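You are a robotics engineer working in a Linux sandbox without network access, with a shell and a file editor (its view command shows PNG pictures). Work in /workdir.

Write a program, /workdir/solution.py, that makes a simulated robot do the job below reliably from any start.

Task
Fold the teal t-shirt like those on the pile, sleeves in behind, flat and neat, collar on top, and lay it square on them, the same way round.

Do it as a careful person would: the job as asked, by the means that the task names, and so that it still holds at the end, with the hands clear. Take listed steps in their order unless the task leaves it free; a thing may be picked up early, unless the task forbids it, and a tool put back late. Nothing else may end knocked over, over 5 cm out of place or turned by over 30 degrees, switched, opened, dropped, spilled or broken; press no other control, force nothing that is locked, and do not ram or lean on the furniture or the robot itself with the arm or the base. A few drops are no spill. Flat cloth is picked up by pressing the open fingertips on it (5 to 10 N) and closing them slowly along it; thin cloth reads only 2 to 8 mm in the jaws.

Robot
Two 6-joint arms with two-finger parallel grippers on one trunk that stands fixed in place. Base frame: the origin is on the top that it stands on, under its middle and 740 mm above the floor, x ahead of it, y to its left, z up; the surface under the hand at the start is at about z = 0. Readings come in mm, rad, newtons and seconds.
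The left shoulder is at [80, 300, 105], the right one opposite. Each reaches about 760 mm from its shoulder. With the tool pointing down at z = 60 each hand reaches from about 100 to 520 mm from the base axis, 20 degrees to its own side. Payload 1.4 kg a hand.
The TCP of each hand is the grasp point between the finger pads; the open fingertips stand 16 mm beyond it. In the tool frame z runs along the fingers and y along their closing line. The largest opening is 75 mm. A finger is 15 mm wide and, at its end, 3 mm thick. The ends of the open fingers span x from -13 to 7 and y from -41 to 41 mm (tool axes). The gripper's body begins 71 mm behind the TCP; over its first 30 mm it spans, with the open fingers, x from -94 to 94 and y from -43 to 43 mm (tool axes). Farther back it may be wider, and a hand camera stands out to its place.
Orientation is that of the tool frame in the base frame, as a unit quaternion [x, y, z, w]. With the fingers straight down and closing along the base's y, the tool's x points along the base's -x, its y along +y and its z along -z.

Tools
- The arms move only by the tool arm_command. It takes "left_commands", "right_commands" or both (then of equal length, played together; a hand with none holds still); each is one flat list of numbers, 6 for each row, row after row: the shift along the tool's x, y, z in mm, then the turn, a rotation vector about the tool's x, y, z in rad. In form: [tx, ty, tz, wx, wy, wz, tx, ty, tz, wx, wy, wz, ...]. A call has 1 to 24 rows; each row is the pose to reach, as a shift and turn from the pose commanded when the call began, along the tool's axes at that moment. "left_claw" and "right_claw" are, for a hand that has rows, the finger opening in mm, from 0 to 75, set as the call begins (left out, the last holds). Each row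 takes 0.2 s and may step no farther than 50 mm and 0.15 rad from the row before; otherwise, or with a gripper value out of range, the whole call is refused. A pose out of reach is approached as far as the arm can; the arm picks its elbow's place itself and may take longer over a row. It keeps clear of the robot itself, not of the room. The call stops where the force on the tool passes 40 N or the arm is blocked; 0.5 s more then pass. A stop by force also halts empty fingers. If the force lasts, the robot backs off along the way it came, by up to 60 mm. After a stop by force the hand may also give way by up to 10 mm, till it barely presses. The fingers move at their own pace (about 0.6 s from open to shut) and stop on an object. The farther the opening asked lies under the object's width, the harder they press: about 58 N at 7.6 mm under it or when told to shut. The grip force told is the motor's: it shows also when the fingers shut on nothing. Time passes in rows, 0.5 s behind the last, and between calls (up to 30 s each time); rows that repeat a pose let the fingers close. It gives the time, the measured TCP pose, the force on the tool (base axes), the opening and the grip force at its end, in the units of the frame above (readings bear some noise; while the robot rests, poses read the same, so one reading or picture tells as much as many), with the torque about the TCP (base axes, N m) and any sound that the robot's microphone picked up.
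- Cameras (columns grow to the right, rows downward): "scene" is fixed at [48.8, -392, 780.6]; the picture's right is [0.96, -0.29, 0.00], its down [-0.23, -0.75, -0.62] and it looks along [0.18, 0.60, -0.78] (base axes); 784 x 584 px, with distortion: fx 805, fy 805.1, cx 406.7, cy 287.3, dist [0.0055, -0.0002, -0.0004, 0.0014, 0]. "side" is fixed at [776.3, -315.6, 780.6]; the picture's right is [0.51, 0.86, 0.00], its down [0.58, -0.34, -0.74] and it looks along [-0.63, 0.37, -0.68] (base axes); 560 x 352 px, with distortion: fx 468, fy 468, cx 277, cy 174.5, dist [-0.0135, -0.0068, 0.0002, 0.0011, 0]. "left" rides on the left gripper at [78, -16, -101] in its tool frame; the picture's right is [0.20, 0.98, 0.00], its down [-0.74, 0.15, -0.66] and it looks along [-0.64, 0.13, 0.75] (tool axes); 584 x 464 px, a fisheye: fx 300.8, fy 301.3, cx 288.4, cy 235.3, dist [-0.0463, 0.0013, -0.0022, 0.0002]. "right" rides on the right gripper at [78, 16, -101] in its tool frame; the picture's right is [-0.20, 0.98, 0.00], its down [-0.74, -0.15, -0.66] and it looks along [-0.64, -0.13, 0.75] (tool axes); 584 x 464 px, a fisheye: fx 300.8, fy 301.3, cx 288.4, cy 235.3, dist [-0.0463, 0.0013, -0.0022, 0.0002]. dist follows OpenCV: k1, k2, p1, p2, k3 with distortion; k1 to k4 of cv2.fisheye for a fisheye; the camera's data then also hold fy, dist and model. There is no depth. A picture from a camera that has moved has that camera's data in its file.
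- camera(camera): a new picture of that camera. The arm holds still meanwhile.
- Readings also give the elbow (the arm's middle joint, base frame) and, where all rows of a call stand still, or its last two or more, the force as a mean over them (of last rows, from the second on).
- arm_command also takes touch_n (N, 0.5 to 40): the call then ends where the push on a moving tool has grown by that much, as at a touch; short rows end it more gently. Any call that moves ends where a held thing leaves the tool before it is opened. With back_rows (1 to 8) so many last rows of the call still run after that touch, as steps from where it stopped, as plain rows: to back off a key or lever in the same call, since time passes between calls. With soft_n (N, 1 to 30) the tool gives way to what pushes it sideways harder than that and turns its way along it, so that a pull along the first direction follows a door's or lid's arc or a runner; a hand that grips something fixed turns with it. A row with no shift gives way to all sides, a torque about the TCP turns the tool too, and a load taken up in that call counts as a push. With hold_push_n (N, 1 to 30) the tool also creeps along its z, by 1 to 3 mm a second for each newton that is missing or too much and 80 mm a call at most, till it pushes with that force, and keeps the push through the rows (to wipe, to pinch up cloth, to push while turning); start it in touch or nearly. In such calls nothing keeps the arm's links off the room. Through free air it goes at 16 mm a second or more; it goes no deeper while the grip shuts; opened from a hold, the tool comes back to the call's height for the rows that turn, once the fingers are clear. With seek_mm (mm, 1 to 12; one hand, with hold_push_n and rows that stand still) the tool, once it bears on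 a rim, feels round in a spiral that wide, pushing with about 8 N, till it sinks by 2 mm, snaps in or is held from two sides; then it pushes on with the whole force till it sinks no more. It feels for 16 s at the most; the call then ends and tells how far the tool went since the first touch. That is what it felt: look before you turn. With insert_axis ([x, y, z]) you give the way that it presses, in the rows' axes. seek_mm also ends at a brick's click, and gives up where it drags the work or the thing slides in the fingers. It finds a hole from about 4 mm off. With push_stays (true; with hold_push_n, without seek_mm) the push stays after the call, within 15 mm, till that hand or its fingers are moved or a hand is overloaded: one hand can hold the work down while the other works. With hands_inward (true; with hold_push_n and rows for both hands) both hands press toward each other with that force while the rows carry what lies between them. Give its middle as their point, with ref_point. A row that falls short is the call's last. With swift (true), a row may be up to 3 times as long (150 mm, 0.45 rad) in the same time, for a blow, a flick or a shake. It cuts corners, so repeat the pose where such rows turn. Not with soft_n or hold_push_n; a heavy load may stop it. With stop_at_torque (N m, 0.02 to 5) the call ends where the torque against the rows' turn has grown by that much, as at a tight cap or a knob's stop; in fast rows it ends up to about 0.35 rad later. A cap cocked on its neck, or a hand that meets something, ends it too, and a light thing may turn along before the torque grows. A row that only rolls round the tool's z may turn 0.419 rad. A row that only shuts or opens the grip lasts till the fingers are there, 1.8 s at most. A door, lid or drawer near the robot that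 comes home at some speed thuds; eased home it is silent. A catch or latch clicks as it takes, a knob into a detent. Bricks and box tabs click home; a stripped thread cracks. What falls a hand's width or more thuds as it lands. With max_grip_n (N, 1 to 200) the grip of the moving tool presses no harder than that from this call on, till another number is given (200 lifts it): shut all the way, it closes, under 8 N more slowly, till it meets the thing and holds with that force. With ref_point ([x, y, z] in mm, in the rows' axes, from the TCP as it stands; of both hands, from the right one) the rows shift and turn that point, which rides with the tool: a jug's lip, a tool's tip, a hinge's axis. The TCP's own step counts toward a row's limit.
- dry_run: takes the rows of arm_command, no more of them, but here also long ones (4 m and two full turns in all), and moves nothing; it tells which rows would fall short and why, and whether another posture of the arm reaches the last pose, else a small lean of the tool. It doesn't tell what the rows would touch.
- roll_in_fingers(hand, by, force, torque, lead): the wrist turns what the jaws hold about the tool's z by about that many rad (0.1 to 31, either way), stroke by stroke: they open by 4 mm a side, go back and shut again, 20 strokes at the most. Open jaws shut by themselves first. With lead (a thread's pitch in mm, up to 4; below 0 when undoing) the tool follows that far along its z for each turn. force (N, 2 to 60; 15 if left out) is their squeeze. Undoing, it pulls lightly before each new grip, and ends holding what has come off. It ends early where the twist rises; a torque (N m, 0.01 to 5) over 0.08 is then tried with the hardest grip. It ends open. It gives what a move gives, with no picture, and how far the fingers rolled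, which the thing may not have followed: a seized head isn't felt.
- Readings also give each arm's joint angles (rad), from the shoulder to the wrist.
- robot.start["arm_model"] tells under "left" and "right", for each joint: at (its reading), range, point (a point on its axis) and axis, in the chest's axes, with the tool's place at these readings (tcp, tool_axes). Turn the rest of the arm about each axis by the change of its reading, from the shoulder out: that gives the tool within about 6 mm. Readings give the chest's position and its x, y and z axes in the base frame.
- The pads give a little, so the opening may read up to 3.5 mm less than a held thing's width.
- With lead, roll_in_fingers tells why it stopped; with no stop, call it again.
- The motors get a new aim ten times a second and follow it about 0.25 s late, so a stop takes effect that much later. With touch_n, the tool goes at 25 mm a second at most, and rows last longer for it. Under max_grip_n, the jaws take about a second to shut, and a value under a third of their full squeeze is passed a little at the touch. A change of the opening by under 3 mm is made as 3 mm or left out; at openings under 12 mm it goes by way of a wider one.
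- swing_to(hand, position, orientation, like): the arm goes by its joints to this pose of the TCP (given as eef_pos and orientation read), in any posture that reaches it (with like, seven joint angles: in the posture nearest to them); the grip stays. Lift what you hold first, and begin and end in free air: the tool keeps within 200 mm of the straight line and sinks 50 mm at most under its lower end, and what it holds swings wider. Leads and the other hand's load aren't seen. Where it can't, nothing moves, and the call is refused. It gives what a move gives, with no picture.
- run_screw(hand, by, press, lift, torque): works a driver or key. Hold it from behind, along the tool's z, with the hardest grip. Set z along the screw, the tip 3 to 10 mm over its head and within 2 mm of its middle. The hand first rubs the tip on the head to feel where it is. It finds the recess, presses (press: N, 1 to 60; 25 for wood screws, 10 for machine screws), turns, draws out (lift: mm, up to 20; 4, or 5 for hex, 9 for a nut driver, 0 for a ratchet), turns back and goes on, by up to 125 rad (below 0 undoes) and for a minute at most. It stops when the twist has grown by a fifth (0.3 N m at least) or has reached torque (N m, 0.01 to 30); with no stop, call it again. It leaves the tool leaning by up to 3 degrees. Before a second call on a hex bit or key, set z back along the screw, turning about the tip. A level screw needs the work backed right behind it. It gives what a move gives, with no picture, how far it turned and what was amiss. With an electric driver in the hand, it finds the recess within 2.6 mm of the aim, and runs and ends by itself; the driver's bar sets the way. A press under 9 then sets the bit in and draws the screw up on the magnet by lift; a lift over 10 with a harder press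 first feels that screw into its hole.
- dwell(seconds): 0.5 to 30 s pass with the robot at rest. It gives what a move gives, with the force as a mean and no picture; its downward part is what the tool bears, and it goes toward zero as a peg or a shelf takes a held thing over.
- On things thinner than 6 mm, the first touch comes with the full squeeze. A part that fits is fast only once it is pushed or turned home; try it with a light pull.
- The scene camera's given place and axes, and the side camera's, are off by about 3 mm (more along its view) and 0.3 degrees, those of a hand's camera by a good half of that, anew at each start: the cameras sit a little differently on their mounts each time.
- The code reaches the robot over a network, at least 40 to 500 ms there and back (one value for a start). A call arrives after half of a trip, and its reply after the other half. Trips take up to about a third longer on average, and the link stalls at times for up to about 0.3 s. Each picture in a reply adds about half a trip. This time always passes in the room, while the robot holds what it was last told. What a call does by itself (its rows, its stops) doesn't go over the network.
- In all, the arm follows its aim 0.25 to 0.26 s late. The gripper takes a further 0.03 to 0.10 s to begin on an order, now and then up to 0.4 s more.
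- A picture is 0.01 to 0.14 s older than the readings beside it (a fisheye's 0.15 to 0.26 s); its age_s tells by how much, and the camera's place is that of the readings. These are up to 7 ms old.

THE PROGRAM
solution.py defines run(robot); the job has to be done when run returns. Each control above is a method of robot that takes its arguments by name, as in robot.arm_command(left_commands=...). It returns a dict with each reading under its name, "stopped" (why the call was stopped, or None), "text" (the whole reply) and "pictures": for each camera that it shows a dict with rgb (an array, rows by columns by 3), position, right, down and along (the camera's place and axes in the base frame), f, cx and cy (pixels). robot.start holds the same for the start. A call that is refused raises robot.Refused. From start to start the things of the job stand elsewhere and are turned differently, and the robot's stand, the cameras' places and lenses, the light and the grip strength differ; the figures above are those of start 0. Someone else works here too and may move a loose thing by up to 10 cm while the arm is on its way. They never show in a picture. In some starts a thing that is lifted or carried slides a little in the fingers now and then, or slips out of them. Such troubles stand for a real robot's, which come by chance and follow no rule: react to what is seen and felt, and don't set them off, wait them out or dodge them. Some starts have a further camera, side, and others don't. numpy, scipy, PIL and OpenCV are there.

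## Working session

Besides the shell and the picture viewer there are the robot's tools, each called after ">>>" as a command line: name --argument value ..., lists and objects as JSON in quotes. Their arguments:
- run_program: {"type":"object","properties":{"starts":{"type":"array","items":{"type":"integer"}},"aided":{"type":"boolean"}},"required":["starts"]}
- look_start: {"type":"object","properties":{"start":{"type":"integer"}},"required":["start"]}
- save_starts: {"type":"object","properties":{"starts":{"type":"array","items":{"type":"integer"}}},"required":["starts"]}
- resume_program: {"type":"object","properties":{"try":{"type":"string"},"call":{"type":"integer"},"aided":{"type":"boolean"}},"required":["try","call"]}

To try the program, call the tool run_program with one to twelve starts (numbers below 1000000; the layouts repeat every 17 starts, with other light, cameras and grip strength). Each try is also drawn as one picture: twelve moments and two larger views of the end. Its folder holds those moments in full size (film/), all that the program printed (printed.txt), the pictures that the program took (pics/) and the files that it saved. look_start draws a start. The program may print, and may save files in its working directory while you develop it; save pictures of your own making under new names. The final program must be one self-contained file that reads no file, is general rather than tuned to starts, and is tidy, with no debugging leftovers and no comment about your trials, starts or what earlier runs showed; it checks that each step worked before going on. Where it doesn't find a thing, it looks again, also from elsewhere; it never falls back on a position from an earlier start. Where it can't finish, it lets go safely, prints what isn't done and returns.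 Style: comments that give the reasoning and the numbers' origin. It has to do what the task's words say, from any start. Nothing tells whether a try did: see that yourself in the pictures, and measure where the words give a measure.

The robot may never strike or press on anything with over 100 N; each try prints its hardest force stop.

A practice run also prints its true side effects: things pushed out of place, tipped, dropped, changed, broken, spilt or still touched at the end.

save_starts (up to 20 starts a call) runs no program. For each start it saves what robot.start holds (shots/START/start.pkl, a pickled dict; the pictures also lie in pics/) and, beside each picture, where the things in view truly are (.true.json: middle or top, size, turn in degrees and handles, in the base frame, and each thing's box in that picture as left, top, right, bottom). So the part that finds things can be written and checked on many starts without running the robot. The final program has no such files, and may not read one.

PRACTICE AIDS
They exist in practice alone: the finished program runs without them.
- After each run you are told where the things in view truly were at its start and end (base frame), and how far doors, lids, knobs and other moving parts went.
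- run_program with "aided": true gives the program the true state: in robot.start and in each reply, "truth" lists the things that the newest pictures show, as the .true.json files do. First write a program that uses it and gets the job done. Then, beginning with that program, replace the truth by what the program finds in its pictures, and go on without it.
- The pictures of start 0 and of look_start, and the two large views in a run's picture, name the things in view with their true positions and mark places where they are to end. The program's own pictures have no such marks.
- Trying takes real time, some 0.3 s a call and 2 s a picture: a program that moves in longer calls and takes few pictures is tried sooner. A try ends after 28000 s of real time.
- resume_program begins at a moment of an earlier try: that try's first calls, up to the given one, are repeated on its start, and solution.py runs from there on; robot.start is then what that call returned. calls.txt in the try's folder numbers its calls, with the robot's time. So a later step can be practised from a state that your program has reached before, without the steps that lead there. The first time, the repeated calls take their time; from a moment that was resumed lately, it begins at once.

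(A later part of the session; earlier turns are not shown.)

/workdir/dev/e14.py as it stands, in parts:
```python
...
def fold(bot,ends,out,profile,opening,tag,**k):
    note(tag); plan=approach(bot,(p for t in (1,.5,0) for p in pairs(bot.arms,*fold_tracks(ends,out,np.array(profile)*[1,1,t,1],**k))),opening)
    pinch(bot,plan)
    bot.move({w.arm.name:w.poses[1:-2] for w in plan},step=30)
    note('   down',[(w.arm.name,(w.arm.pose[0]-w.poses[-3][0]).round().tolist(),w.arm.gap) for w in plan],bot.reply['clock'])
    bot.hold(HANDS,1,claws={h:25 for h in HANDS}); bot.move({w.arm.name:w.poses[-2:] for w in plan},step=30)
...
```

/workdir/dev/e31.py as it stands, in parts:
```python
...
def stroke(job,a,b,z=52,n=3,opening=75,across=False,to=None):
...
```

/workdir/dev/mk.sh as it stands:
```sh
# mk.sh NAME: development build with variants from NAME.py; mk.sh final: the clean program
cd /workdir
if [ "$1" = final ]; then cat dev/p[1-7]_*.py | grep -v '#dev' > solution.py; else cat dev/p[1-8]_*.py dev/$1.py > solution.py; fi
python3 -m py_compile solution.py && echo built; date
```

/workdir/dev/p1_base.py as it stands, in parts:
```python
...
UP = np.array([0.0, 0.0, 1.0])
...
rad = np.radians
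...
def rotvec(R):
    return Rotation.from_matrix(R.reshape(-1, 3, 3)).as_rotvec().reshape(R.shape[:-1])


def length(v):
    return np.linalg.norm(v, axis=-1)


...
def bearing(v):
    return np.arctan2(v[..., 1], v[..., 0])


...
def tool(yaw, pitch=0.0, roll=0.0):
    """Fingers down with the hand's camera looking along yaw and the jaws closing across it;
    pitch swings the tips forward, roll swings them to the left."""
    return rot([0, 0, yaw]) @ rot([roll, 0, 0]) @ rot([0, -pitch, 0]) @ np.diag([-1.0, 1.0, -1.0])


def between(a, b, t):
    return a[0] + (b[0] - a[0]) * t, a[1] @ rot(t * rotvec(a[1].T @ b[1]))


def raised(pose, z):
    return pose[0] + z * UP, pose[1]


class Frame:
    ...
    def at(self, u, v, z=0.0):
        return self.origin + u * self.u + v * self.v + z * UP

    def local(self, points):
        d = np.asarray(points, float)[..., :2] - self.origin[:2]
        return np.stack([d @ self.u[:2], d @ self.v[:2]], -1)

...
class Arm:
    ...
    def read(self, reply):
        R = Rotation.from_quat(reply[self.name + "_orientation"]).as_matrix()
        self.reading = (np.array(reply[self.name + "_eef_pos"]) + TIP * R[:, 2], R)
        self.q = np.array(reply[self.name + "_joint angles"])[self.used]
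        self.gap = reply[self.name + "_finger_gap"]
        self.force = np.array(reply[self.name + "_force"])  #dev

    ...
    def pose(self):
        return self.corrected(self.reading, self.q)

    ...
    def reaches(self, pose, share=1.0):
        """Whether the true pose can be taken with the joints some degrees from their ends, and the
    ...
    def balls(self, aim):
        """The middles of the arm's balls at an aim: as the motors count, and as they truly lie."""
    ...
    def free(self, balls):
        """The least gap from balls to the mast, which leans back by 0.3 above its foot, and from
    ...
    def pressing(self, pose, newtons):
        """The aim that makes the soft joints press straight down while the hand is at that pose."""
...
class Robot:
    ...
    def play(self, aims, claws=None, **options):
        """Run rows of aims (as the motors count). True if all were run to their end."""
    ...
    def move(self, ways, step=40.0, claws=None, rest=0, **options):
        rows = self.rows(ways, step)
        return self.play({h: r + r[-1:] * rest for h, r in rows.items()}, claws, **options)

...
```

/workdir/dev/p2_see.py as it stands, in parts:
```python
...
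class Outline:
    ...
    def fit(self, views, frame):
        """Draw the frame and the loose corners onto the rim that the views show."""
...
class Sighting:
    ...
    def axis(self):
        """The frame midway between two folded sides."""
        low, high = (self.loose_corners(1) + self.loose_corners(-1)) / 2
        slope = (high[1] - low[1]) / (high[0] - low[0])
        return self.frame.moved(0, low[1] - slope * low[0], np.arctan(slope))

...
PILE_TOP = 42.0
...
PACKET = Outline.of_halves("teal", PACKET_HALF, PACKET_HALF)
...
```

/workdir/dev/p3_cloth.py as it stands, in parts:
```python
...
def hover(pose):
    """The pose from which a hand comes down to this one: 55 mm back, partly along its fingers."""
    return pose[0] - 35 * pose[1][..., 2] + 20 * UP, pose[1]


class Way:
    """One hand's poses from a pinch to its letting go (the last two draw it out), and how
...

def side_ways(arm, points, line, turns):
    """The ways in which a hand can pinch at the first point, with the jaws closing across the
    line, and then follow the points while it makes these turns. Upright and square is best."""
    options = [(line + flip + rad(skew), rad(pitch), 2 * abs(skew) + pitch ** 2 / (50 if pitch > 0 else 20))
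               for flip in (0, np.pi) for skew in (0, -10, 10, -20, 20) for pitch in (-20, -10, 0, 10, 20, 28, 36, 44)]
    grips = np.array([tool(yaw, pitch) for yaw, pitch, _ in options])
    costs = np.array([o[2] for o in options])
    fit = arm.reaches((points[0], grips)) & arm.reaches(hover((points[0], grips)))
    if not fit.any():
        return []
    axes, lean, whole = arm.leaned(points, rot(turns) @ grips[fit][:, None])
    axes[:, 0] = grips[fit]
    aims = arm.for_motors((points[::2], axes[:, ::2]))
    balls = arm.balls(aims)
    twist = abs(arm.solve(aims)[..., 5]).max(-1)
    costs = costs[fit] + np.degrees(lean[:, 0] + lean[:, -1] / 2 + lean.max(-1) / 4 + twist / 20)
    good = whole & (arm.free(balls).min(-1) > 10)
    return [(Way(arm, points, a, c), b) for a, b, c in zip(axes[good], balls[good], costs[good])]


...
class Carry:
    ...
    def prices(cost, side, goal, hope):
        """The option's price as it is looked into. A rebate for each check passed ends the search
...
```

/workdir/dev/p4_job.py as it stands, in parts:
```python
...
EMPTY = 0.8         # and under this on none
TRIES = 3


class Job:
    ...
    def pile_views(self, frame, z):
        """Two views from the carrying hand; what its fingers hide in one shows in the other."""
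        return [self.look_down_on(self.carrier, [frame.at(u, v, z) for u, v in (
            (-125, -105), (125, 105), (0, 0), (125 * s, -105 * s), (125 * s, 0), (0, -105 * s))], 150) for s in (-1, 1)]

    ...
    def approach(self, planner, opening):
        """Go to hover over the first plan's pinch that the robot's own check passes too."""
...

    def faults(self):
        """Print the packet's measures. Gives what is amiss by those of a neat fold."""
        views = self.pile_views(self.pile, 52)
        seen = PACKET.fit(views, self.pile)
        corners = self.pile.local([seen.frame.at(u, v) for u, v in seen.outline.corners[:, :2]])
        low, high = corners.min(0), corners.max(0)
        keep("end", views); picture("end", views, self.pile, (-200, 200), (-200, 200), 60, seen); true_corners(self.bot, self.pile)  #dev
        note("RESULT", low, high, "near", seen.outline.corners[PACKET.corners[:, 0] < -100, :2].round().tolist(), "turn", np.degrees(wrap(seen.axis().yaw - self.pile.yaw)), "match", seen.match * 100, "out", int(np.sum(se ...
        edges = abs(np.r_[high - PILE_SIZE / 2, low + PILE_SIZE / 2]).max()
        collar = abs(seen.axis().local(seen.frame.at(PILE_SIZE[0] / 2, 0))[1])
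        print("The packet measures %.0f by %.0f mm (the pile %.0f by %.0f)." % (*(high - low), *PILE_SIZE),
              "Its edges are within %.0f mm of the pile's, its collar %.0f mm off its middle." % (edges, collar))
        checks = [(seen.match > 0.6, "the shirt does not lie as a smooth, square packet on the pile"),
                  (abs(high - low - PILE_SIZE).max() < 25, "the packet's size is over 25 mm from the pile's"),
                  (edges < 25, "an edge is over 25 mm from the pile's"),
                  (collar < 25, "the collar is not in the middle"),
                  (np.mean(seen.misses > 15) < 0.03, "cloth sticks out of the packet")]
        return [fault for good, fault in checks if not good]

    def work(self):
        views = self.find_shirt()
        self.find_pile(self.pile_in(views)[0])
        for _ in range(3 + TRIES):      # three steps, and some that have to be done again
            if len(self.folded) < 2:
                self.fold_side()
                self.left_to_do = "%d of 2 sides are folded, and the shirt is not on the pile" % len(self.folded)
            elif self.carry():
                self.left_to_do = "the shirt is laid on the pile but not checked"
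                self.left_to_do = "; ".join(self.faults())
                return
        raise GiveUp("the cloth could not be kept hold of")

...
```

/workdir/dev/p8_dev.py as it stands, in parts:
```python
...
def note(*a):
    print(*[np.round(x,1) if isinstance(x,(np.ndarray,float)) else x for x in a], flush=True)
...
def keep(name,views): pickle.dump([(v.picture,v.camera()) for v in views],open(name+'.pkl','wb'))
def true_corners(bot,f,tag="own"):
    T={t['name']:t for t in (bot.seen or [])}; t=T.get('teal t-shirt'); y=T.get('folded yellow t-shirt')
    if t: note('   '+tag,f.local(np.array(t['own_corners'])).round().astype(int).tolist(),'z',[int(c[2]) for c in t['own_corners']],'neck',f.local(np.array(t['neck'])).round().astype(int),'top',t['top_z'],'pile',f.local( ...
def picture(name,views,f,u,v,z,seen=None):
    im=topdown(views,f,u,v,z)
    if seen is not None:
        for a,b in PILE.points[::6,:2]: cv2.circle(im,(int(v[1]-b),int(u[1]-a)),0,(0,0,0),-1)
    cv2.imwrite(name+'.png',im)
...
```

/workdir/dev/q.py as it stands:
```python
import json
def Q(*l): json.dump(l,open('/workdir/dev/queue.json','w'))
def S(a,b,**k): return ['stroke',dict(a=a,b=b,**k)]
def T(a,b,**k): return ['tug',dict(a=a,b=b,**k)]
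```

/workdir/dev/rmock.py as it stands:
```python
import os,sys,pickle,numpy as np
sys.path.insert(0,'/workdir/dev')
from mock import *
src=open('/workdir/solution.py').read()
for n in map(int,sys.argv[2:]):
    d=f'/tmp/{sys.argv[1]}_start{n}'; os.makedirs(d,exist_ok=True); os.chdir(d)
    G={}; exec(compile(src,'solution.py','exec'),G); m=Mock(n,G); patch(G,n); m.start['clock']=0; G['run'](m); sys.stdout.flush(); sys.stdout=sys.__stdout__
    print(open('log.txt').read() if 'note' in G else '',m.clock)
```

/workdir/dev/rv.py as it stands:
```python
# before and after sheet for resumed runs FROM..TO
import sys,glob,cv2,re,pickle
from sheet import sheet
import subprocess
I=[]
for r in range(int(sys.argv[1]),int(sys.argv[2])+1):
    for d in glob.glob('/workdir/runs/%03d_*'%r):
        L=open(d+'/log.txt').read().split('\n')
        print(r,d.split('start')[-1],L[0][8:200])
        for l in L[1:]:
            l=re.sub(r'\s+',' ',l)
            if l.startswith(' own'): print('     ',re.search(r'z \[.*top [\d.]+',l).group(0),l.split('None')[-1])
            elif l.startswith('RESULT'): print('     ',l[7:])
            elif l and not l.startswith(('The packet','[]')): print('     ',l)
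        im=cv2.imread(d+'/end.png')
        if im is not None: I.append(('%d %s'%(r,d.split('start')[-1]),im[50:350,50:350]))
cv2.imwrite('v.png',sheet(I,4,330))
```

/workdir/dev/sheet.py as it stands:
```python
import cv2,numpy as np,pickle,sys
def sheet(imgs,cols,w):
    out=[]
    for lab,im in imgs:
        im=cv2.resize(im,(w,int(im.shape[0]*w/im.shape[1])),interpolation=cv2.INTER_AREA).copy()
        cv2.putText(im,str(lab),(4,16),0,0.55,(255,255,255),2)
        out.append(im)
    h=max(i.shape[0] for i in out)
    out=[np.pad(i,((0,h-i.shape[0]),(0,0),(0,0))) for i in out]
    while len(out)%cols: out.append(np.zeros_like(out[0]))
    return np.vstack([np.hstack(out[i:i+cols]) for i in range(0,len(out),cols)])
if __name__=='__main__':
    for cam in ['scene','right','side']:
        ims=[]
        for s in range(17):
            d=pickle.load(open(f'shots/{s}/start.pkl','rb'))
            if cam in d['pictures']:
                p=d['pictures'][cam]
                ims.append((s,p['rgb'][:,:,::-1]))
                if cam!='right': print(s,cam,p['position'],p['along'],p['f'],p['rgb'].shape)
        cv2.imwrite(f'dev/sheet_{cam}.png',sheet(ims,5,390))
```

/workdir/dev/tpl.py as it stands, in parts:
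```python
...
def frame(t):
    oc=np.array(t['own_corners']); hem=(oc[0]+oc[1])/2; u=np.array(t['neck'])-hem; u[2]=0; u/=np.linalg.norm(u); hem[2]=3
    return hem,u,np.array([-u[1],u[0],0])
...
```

>>> resume_program --try "044_start20413" --call 65 --aided true

```text
start 20413: the program ran to its end; ended at 133 s after 10 calls; force stops 0; side effects: none; picture: runs/047_start20413/film.png
truly, at the start (base frame, mm): teal t-shirt middle [337.0, 104.0, 2.0], its own corners (two of the hem, then the upper outer ends) [[53.0, 81.0, 2.0], [269.0, -172.0, 2.0], [588.0, -14.0, 3.0], [261.0, 370.0, 3.0]], the middle of its top edge [491.0, 236.0, 2.0], 100% lying open; folded yellow t-shirt middle [475.0, -335.0, 31.0], turned -13.0 degrees; folded red t-shirt middle [487.0, -330.0, 10.0], turned -16.0 degrees
truly, at the end (base frame, mm): teal t-shirt middle [469.0, -333.0, 59.0], its own corners (two of the hem, then the upper outer ends) [[463.0, -277.0, 54.0], [472.0, -278.0, 48.0], [466.0, -276.0, 71.0], [508.0, -267.0, 66.0]], the middle of its top edge [489.0, -231.0, 43.0], 26% lying open; folded yellow t-shirt middle [475.0, -335.0, 31.0], turned -13.0 degrees; folded red t-shirt middle [487.0, -330.0, 10.0], turned -16.0 degrees; starch tin middle [177.0, 559.0, 159.0], turned -45.0 degrees
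```

>>> resume_program --try "044_start20411" --call 67 --aided true

```text
start 20411: the program ran to its end; ended at 127 s after 8 calls; force stops 0; side effects: none; picture: runs/048_start20411/film.png
truly, at the start (base frame, mm): teal t-shirt middle [382.0, 68.0, 2.0], its own corners (two of the hem, then the upper outer ends) [[112.0, 160.0, 2.0], [209.0, -159.0, 2.0], [565.0, -140.0, 3.0], [418.0, 342.0, 3.0]], the middle of its top edge [576.0, 127.0, 2.0], 100% lying open; folded yellow t-shirt middle [299.0, -408.0, 31.0], turned -76.0 degrees; folded red t-shirt middle [312.0, -407.0, 10.0], turned -78.0 degrees; button tin middle [620.0, -460.0, 146.0], turned -90.0 degrees; starch tin middle [620.0, 520.0, 159.0], turned -90.0 degrees; soap tin middle [620.0, 650.0, 139.0], turned -90.0 degrees
truly, at the end (base frame, mm): teal t-shirt middle [292.0, -403.0, 57.0], its own corners (two of the hem, then the upper outer ends) [[360.0, -375.0, 53.0], [359.0, -369.0, 58.0], [343.0, -330.0, 60.0], [360.0, -419.0, 67.0]], the middle of its top edge [390.0, -391.0, 47.0], 24% lying open; folded yellow t-shirt middle [299.0, -408.0, 31.0], turned -76.0 degrees; folded red t-shirt middle [312.0, -407.0, 10.0], turned -78.0 degrees; button tin middle [620.0, -460.0, 146.0], turned -90.0 degrees; starch tin middle [620.0, 520.0, 159.0], turned -90.0 degrees
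```

```bash
cd /workdir/dev; python3 rv.py 45 48
```

```text
45 20413 [['stroke', {'a': [45, 55], 'b': [45, 80]}], ['stroke', {'a': [45, -55], 'b': [45, -75]}]]
       press 3 [46. 53.] 54.0 [ 1. -1. 3.]
       slid [45. 70.] 52.0 [ 3. -1. 2.] 75.0
       press 13 [ 46. -55.] 52.0 [2. 0. 6.]
       slid [ 46. -68.] 50.0 [-4. 1. 2.] 75.0
      z [56, 50, 73, 62] neck [112 -2] top 84.0  [-8. 1.]
      [-112.9 -89. ] [120.4 92.7] near [[-109.0, -85.0], [-111.0, 82.0]] turn 2.8 match 98.1 out 0 132.2
46 20411 [['stroke', {'a': [45, 55], 'b': [45, 80]}], ['stroke', {'a': [45, -55], 'b': [45, -75]}]]
       press 3 [44. 54.] 55.0 [ 1. -0. 6.]
       slid [44. 72.] 51.0 [ 1. -3. 4.] 74.8
       press 2 [ 45. -54.] 53.0 [ 4. -2. 5.]
       slid [ 42. -62.] 52.0 [-2. 3. 3.] 74.8
      z [50, 55, 57, 68] neck [94 -7] top 85.0  [-6. 6.]
      [-114.9 -87.3] [113.7 95.5] near [[-104.0, -85.0], [-100.0, 78.0]] turn -0.8 match 76.5 out 0 133.8
47 20413 [['tug', {'a': [60, 60], 'b': [60, 85]}]]
       shut 3 [59. 62.] 51.0 [-1. -1. 6.] 4.5
       down [61. 82.] 59.0 4.2
      z [54, 48, 71, 66] neck [100 10] top 89.0  [-4. 10.]
      [-111.2 -81.6] [120.5 106.3] near [[-104.0, -76.0], [-94.0, 86.0]] turn 5.5 match 93.9 out 5 132.1
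48 20411 [['stroke', {'a': [20, -35], 'b': [20, -35], 'opening': 20, 'across': True, 'to': 75}]]
       press 2 [ 19. -35.] 56.0 [ 1. -1. 7.]
       slid [ 19. -40.] 56.0 [-0. -1. 4.] 74.8
      z [53, 58, 60, 67] neck [93 -5] top 85.0  [-5. 9.]
      [-110. -76.9] [117.3 91.1] near [[-103.0, -86.0], [-105.0, 79.0]] turn 0.7 match 83.8 out 0 127.3
```

View /workdir/dev/v.png

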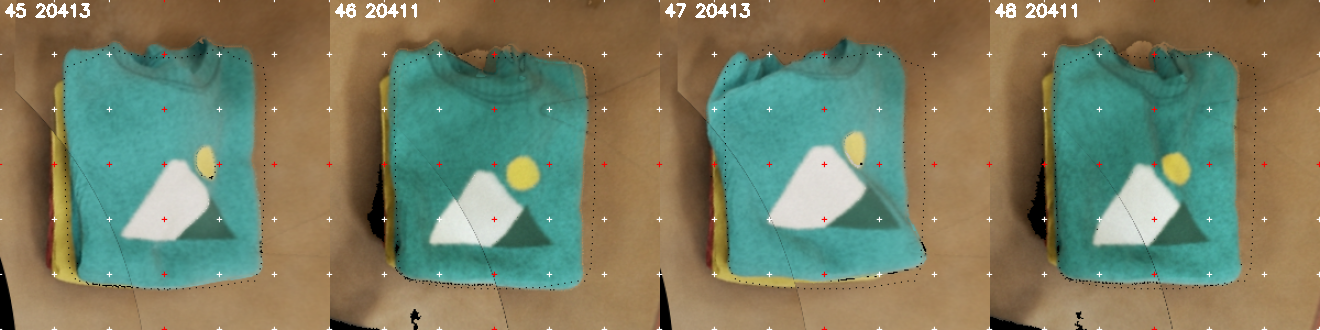

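```bash
cd /workdir/dev; python3 -c "
from q import *
L=[S((45,25),(45,82)),S((45,-25),(45,-82))]
Q(L,L,[S((45,10),(45,85),z=60,n=0),S((45,-10),(45,-85),z=60,n=0)],[S((45,45),(45,82),n=6),S((45,-45),(45,-82),n=6)])"
```

```text
(no output)
```

>>> resume_program --try "044_start20413" --call 65 --aided true

```text
start 20413: the program ran to its end; ended at 135 s after 12 calls; force stops 0; side effects: none; picture: runs/049_start20413/film.png
truly, at the start (base frame, mm): teal t-shirt middle [337.0, 104.0, 2.0], its own corners (two of the hem, then the upper outer ends) [[53.0, 81.0, 2.0], [269.0, -172.0, 2.0], [588.0, -14.0, 3.0], [261.0, 370.0, 3.0]], the middle of its top edge [491.0, 236.0, 2.0], 100% lying open; folded yellow t-shirt middle [475.0, -335.0, 31.0], turned -13.0 degrees; folded red t-shirt middle [487.0, -330.0, 10.0], turned -16.0 degrees
truly, at the end (base frame, mm): teal t-shirt middle [489.0, -341.0, 54.0], its own corners (two of the hem, then the upper outer ends) [[471.0, -274.0, 50.0], [505.0, -281.0, 46.0], [492.0, -287.0, 67.0], [535.0, -282.0, 63.0]], the middle of its top edge [518.0, -227.0, 51.0], 29% lying open; folded yellow t-shirt middle [475.0, -335.0, 31.0], turned -13.0 degrees; folded red t-shirt middle [487.0, -330.0, 10.0], turned -16.0 degrees; starch tin middle [177.0, 559.0, 159.0], turned -45.0 degrees
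```

>>> resume_program --try "044_start20411" --call 67 --aided true

```text
start 20411: the program ran to its end; ended at 136 s after 12 calls; force stops 0; side effects: none; picture: runs/050_start20411/film.png
truly, at the start (base frame, mm): teal t-shirt middle [382.0, 68.0, 2.0], its own corners (two of the hem, then the upper outer ends) [[112.0, 160.0, 2.0], [209.0, -159.0, 2.0], [565.0, -140.0, 3.0], [418.0, 342.0, 3.0]], the middle of its top edge [576.0, 127.0, 2.0], 100% lying open; folded yellow t-shirt middle [299.0, -408.0, 31.0], turned -76.0 degrees; folded red t-shirt middle [312.0, -407.0, 10.0], turned -78.0 degrees; button tin middle [620.0, -460.0, 146.0], turned -90.0 degrees; starch tin middle [620.0, 520.0, 159.0], turned -90.0 degrees; soap tin middle [620.0, 650.0, 139.0], turned -90.0 degrees
truly, at the end (base frame, mm): teal t-shirt middle [290.0, -384.0, 55.0], its own corners (two of the hem, then the upper outer ends) [[356.0, -351.0, 48.0], [359.0, -354.0, 47.0], [346.0, -313.0, 60.0], [361.0, -412.0, 61.0]], the middle of its top edge [401.0, -369.0, 47.0], 26% lying open; folded yellow t-shirt middle [299.0, -408.0, 31.0], turned -76.0 degrees; folded red t-shirt middle [312.0, -407.0, 10.0], turned -78.0 degrees; button tin middle [620.0, -460.0, 146.0], turned -90.0 degrees; starch tin middle [620.0, 520.0, 159.0], turned -90.0 degrees
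```

>>> resume_program --try "044_start20413" --call 65 --aided true

```text
start 20413: the program ran to its end; ended at 136 s after 12 calls; force stops 0; side effects: none; picture: runs/051_start20413/film.png
truly, at the start (base frame, mm): teal t-shirt middle [337.0, 104.0, 2.0], its own corners (two of the hem, then the upper outer ends) [[53.0, 81.0, 2.0], [269.0, -172.0, 2.0], [588.0, -14.0, 3.0], [261.0, 370.0, 3.0]], the middle of its top edge [491.0, 236.0, 2.0], 100% lying open; folded yellow t-shirt middle [475.0, -335.0, 31.0], turned -13.0 degrees; folded red t-shirt middle [487.0, -330.0, 10.0], turned -16.0 degrees
truly, at the end (base frame, mm): teal t-shirt middle [472.0, -337.0, 57.0], its own corners (two of the hem, then the upper outer ends) [[461.0, -277.0, 52.0], [477.0, -278.0, 46.0], [469.0, -282.0, 66.0], [511.0, -271.0, 63.0]], the middle of its top edge [494.0, -220.0, 47.0], 29% lying open; folded yellow t-shirt middle [475.0, -335.0, 31.0], turned -13.0 degrees; folded red t-shirt middle [487.0, -330.0, 10.0], turned -16.0 degrees; starch tin middle [177.0, 559.0, 159.0], turned -45.0 degrees
```

>>> resume_program --try "044_start20413" --call 65 --aided true

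```text
start 20413: the program ran to its end; ended at 134 s after 12 calls; force stops 0; side effects: none; picture: runs/052_start20413/film.png
truly, at the start (base frame, mm): teal t-shirt middle [337.0, 104.0, 2.0], its own corners (two of the hem, then the upper outer ends) [[53.0, 81.0, 2.0], [269.0, -172.0, 2.0], [588.0, -14.0, 3.0], [261.0, 370.0, 3.0]], the middle of its top edge [491.0, 236.0, 2.0], 100% lying open; folded yellow t-shirt middle [475.0, -335.0, 31.0], turned -13.0 degrees; folded red t-shirt middle [487.0, -330.0, 10.0], turned -16.0 degrees
truly, at the end (base frame, mm): teal t-shirt middle [477.0, -339.0, 57.0], its own corners (two of the hem, then the upper outer ends) [[463.0, -278.0, 54.0], [478.0, -278.0, 48.0], [479.0, -284.0, 68.0], [522.0, -276.0, 61.0]], the middle of its top edge [506.0, -222.0, 50.0], 28% lying open; folded yellow t-shirt middle [475.0, -335.0, 31.0], turned -13.0 degrees; folded red t-shirt middle [487.0, -330.0, 10.0], turned -16.0 degrees; starch tin middle [177.0, 559.0, 159.0], turned -45.0 degrees
```

```bash
cd /workdir/dev; python3 rv.py 49 52
```

```text
49 20413 [['stroke', {'a': [45, 25], 'b': [45, 82]}], ['stroke', {'a': [45, -25], 'b': [45, -82]}]]
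       press 3 [45. 26.] 54.0 [ 2. -0. 5.]
       slid [46. 65.] 54.0 [ 3. -1. 3.] 75.0
       press 13 [ 46. -26.] 53.0 [-1. -0. 4.]
       slid [ 43. -67.] 51.0 [-6. 1. 3.] 75.0
      z [50, 46, 67, 63] neck [110 -17] top 81.0  [ -8. -12.]
      [-110. -101.5] [117.7 91.4] near [[-105.0, -103.0], [-108.0, 90.0]] turn -0.9 match 91.0 out 0 134.9
50 20411 [['stroke', {'a': [45, 25], 'b': [45, 82]}], ['stroke', {'a': [45, -25], 'b': [45, -82]}]]
       press 3 [45. 23.] 55.0 [ 1. -0. 6.]
       slid [47. 65.] 53.0 [ 2. -5. 6.] 74.8
       press 2 [ 45. -26.] 53.0 [ 2. -1. 4.]
       slid [ 42. -70.] 50.0 [-2. 3. 2.] 74.8
      z [48, 47, 60, 61] neck [109 13] top 77.0  [-2. 27.]
      [-111.5 -71.4] [120.7 115.9] near [[-104.0, -79.0], [-104.0, 84.0]] turn -4.8 match 80.5 out 0 136.0
51 20413 [['stroke', {'a': [45, 10], 'b': [45, 85], 'z': 60, 'n': 0}], ['stroke', {'a': [45, -10], 'b': [45, -85], 'z': 60, 'n': 0}]]
       press 3 [45. 10.] 62.0 [9. 0. 2.]
       slid [45. 82.] 60.0 [ 2. -0. 0.] 75.0
       press 13 [ 46. -11.] 64.0 [ 1. -0. 2.]
       slid [ 46. -84.] 62.0 [-4. 0. -1.] 75.0
      z [52, 46, 66, 63] neck [112 8] top 80.0  [-7. 6.]
      [-113. -89.7] [120.4 111.6] near [[-105.0, -95.0], [-111.0, 70.0]] turn 6.4 match 92.0 out 0 135.6
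52 20413 [['stroke', {'a': [45, 45], 'b': [45, 82], 'n': 6}], ['stroke', {'a': [45, -45], 'b': [45, -82], 'n': 6}]]
       press 3 [43. 46.] 53.0 [ 1. -0. 5.]
       slid [44. 64.] 52.0 [ 3. -1. 4.] 75.0
       press 13 [ 46. -45.] 52.0 [7. 1. 9.]
       slid [ 45. -65.] 49.0 [-6. 1. 5.] 75.0
      z [54, 48, 68, 61] neck [112 -4] top 82.0  [-8. 1.]
      [-112.4 -88.8] [119.4 96.3] near [[-106.0, -87.0], [-111.0, 81.0]] turn 2.6 match 96.5 out 0 133.2
```

View /workdir/dev/v.png

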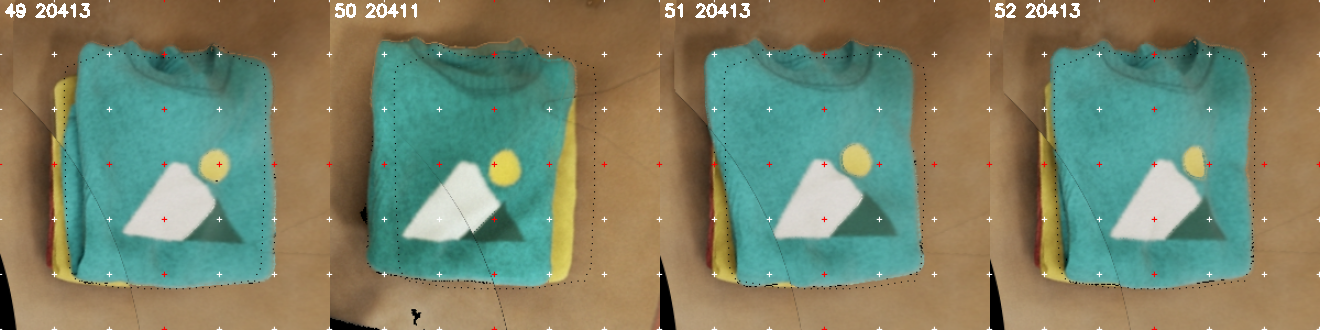

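```bash
cd /workdir/dev; python3 - <<'E'
def sub(f,a,b):
    s=open(f).read(); assert s.count(a)==1,(f,a,s.count(a)); open(f,'w').write(s.replace(a,b))
f='p3_cloth.py'
sub(f,'''def side_ways(arm, points, line, turns):
    """The ways in which a hand can pinch at the first point, with the jaws closing across the
    line, and then follow the points while it makes these turns. Upright and square is best."""
    options = [(line + flip + rad(skew), rad(pitch), 2 * abs(skew) + pitch ** 2 / (50 if pitch > 0 else 20))
               for flip in (0, np.pi) for skew in (0, -10, 10, -20, 20) for pitch in (-20, -10, 0, 10, 20, 28, 36, 44)]
    grips = np.array([tool(yaw, pitch) for yaw, pitch, _ in options])
    costs = np.array([o[2] for o in options])
''','''def level_grips(line):
    """Tool axes with both fingertips at one height and the jaws across the line, and their
    prices. Upright and square is best."""
    options = [(line + flip + rad(skew), rad(pitch), 2 * abs(skew) + pitch ** 2 / (50 if pitch > 0 else 20))
               for flip in (0, np.pi) for skew in (0, -10, 10, -20, 20) for pitch in (-20, -10, 0, 10, 20, 28, 36, 44)]
    return np.array([tool(yaw, pitch) for yaw, pitch, _ in options]), np.array([o[2] for o in options])


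def stroke_ways(arm, start, end):
    """The ways to draw the fingertips side by side from start to end, the least awkward first."""
    grips, costs = level_grips(bearing(end - start))
    for R, cost in zip(grips[np.argsort(costs)], np.sort(costs)):
        # a pitched finger touches with a corner of its end, which spans -13 to 7 mm (robot's data)
        ends = np.array([start, end]) - min(-13 * R[2, 0], 7 * R[2, 0]) * UP
        poses = np.vstack([ends, hover((ends, R))[0]]), np.array([R] * 4)
        if arm.reaches(poses).all() and arm.free(arm.balls(poses)).min() > 10:
            yield [Way(arm, ends, [R, R], cost)]


def side_ways(arm, points, line, turns):
    """The ways in which a hand can pinch at the first point, with the jaws closing across the
    line, and then follow the points while it makes these turns."""
    grips, costs = level_grips(line)
''')
f='p4_job.py'
s=open(f).read()
a=s.index('    def faults(self):'); b=s.index('    def work(self):')
s=s[:a]+'''    def stroke(self, u, start, end, z, newtons=0):
        """Draw the open fingertips across the packet, from one v to another; if that is in reach."""
        arm = self.carrier
        try:
            way, = self.approach(lambda: stroke_ways(arm, self.pile.at(u, start, z), self.pile.at(u, end, z)), 75)
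        except GiveUp:
            return
        aims = [arm.pressing(pose, newtons) for pose in way.poses]
        rows = self.bot.rows({arm.name: [raised(way.poses[0], 25), raised(way.poses[0], 8)]}, 20)[arm.name]
        steps = int(abs(end - start) / 8) + 1       # 40 mm a second
        rows += [between(*aims, t) for t in np.r_[0, np.linspace(0, 1, steps + 1), 1]]
        self.bot.play({arm.name: rows})
        note("  stroke", u, start, end, self.pile.local(arm.pose[0]).round(), arm.pose[0][2].round(), arm.force.round())  #dev
        self.bot.move({arm.name: [raised(arm.pose, 15), hover(arm.pose)]}, 20)

    def packet(self):
        """Look at the folded shirt on the pile."""
        views = self.pile_views(self.pile, 52)
        seen = PACKET.fit(views, self.pile)
        log_packet(self, views, seen)  #dev
        return seen

    def smooth(self):
        """Hanging from one pinch can leave a ridge along the packet. Brush it out towards both
        sides; if that has shifted an end of the packet, draw it back to the pile's middle."""
        for u in BRUSH_US:
            self.packet()  #dev
            for side in (1, -1):
                self.stroke(u, 10 * side, 85 * side, BRUSH_Z)
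        for _ in range(TRIES):
            seen = self.packet()
            u, off = max(((u, self.pile.local(seen.axis().at(1.5 * u, 0))[1]) for u in (45, -45)),
                         key=lambda end: abs(end[1]))
            if abs(off) < 8:
                return seen
            side = -np.sign(off)
            self.stroke(u, off + 45 * side, 53 * side, PILE_TOP + 10, 3)
        return self.packet()

    def faults(self, seen):
        """Print the packet's measures. Gives what is amiss by those of a neat fold."""
        corners = self.pile.local([seen.frame.at(u, v) for u, v in seen.outline.corners[:, :2]])
        low, high = corners.min(0), corners.max(0)
'''+s[s.index('        edges = abs(np.r_'):b]+s[b:]
s=s.replace('self.faults())','self.faults(self.smooth()))').replace('TRIES = 3\n','TRIES = 3\nBRUSH_US, BRUSH_Z = (45, -45), 62\n')
open(f,'w').write(s)
open('p8_dev.py','a').write('''def log_packet(job,views,seen):
    i=job.looks=getattr(job,'looks',-1)+1; f=job.pile
    c=f.local([seen.frame.at(u,v) for u,v in seen.outline.corners[:,:2]]); low,high=c.min(0),c.max(0)
    for nm in ('end','end%d'%i): picture(nm,views,f,(-150,150),(-150,150),60,seen)
    keep('end%d'%i,views); true_corners(job.bot,f)
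    loose=c[PACKET.corners[:,4]>0]
    note('PACKET',i,'u %.0f %.0f'%(low[0],high[0]),'shoulder %.0f %.0f near %.0f %.0f'%tuple(loose[[0,3,1,2],1]),'match %.0f'%(seen.match*100),'out',int(np.sum(seen.misses>15)),job.bot.reply['clock'])
''')
E
cat > e32.py <<'E'
def vary(n):
    k=n//17%2
    globals()['BRUSH_Z']=[60,65][k]
    note('variant',BRUSH_Z)
E
cat > pk.py <<'E'
# packet measures step by step, and a sheet of them
import sys,glob,cv2,re,os,numpy as np
from sheet import sheet
I=[]; N=int(os.environ.get('N',4))
for d in sorted(glob.glob('/workdir/runs/%s_start*'%sys.argv[1])):
    n=d.split('start')[-1]
    if os.environ.get('S') and n not in os.environ['S'].split(','): continue
    L=[re.sub(r'\s+',' ',l).strip() for l in open(d+'/log.txt')]; g=lambda k:[l for l in L if l.startswith(k)]
    sv=[l for l in g('survey') if re.match(r'survey \[-?1, -?1\]',l)]
    out=[]; st=''
    for i,l in enumerate(L):
        if l.startswith('stroke'): w=l.split(); st+=' ~%s:%.0f>%.0f'%(w[1],float(w[2]),float(w[3])) if abs(float(w[2]))!=10 else '.'
        if l.startswith('PACKET'):
            w=l.split(); o=L[i-1]; v=list(map(float,w[6:8]+w[9:11]))
            t=' top %.0f neck %s'%(float(re.search(r'top ([\d.]+)',o).group(1)),re.search(r'neck \[ ?-?\d+ (-?\d+)',o).group(1)) if o.startswith('own') else ''
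            out.append('%s [w %.0f/%.0f c %.0f/%.0f%s]'%(st,v[1]-v[0],v[3]-v[2],(v[0]+v[1])/2,(v[2]+v[3])/2,t)); st=''
    if not os.environ.get('Q'):
        print(n,'L%d'%(int(n)%17),*[l[8:] for l in g('variant')],'strip',re.findall(r'-?\d+(?=\.)',sv[-1].split('[array')[1]) if sv else '', *[l[:100] for l in L if re.search('cut short|Not done|Error',l)]); print('   ',*out)
    F=sorted(glob.glob(d+'/end?.png')); F=F[:N-1]+F[N-1:][-1:]
    I+=[('%s %s'%(n,f[-5]),cv2.imread(f)) for f in F]+[('',np.zeros((300,300,3),'u1'))]*(N-len(F))
cv2.imwrite('v.png',sheet(I,int(os.environ.get('COLS',8)),int(os.environ.get('W',230))))
E
sh mk.sh e32; python3 rmock.py x 0 13 6 15 2>&1 | grep -E "stroke|MOCK|Error|plans 0.5|done|lies|plan True \[\('right', [0-9]+, \[[0-9., -]+ [567][0-9]\.0\]" | cut -c1-150
```

```text
built
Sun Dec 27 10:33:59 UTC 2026
 plan True [('right', 8, [516.0, -285.0, 62.0], -35, 20)]
  stroke 45 10 85 [45. 85.] 62.0 [-1.  1. -0.]
 plan True [('right', 26, [532.0, -297.0, 64.0], -35, 36)]
  stroke 45 -10 -85 [ 45. -85.] 64.0 [-1.  1. -0.]
 plan True [('right', 2, [464.0, -359.0, 61.0], -35, 10)]
  stroke -45 10 85 [-45.  85.] 61.0 [-1.  1. -0.]
 plan True [('right', 16, [480.0, -371.0, 63.0], -35, 28)]
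  stroke -45 -10 -85 [-45. -85.] 63.0 [-1.  1. -0.]
The shirt lies folded on the pile.
 plan True [('right', 2, [475.0, -289.0, 61.0], -13, 10)]
  stroke 45 10 85 [45. 85.] 61.0 [-0.  0.  1.]
 plan True [('right', 16, [495.0, -293.0, 63.0], -13, 28)]
  stroke 45 -10 -85 [ 45. -85.] 63.0 [-0.  0.  1.]
 plan True [('right', 2, [455.0, -377.0, 61.0], -13, 10)]
  stroke -45 10 85 [-45.  85.] 61.0 [-0.  0.  1.]
 plan True [('right', 16, [475.0, -381.0, 63.0], -13, 28)]
  stroke -45 -10 -85 [-45. -85.] 63.0 [-0.  0.  1.]
The shirt lies folded on the pile.
 plan True [('right', 0, [306.0, -528.0, 60.0], 64, 0)]
  stroke 45 10 85 [45. 85.] 60.0 [-0.  0. -0.]
 plan True [('right', 0, [297.0, -546.0, 60.0], 64, 0)]
  stroke 45 -10 -85 [ 45. -85.] 60.0 [-0.  0. -0.]
 plan True [('right', 0, [225.0, -488.0, 60.0], 64, 0)]
  stroke -45 10 85 [-45.  85.] 60.0 [-0.  0. -0.]
 plan True [('right', 0, [216.0, -506.0, 60.0], -116, 0)]
  stroke -45 -10 -85 [-45. -85.] 60.0 [-0.  0. -0.]
The shirt lies folded on the pile.
 plan True [('right', 0, [308.0, -324.0, 60.0], 115, 0)]
  stroke 45 10 85 [45. 85.] 60.0 [ 0. -0. -1.]
 plan True [('right', 0, [316.0, -342.0, 60.0], -65, 0)]
  stroke 45 -10 -85 [ 45. -85.] 60.0 [ 0. -0. -1.]
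 plan True [('right', 0, [226.0, -362.0, 60.0], -65, 0)]
  stroke -45 10 85 [-45.  85.] 60.0 [ 0. -0. -1.]
 plan True [('right', 0, [234.0, -380.0, 60.0], -65, 0)]
  stroke -45 -10 -85 [-45. -85.] 60.0 [ 0. -0. -1.]
The shirt lies folded on the pile.
```

```bash
cd /workdir/dev; python3 - <<'E'
def sub(f,a,b):
    s=open(f).read(); assert s.count(a)==1,(f,a,s.count(a)); open(f,'w').write(s.replace(a,b))
sub('p3_cloth.py','''    grips, costs = level_grips(bearing(end - start))
''','''    grips, costs = level_grips(bearing(end - start))
    costs += np.degrees(length(rotvec(arm.pose[1].T @ grips))) / 15     # spare the wrist half turns
''')
E
sh mk.sh e32; python3 rmock.py x 6 15 0 2>&1 | grep -E "MOCK|Error|plans 0.5|done|lies|plan True \[\('right', [0-9]+, \[[0-9., -]+ [567][0-9]\.0\]" | cut -c1-150
```

```text
built
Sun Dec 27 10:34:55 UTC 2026
 plan True [('right', 3, [306.0, -528.0, 60.0], -116, 0)]
 plan True [('right', 3, [297.0, -546.0, 61.0], -116, 10)]
 plan True [('right', 3, [225.0, -488.0, 60.0], -116, 0)]
 plan True [('right', 0, [216.0, -506.0, 60.0], -116, 0)]
The shirt lies folded on the pile.
 plan True [('right', 3, [308.0, -324.0, 60.0], -65, 0)]
 plan True [('right', 0, [316.0, -342.0, 60.0], -65, 0)]
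 plan True [('right', 3, [226.0, -362.0, 60.0], -65, 0)]
 plan True [('right', 0, [234.0, -380.0, 60.0], -65, 0)]
The shirt lies folded on the pile.
 plan True [('right', 10, [516.0, -285.0, 62.0], -35, 20)]
 plan True [('right', 27, [532.0, -297.0, 64.0], -35, 36)]
 plan True [('right', 4, [464.0, -359.0, 61.0], -35, 10)]
 plan True [('right', 17, [480.0, -371.0, 63.0], -35, 28)]
The shirt lies folded on the pile.
```

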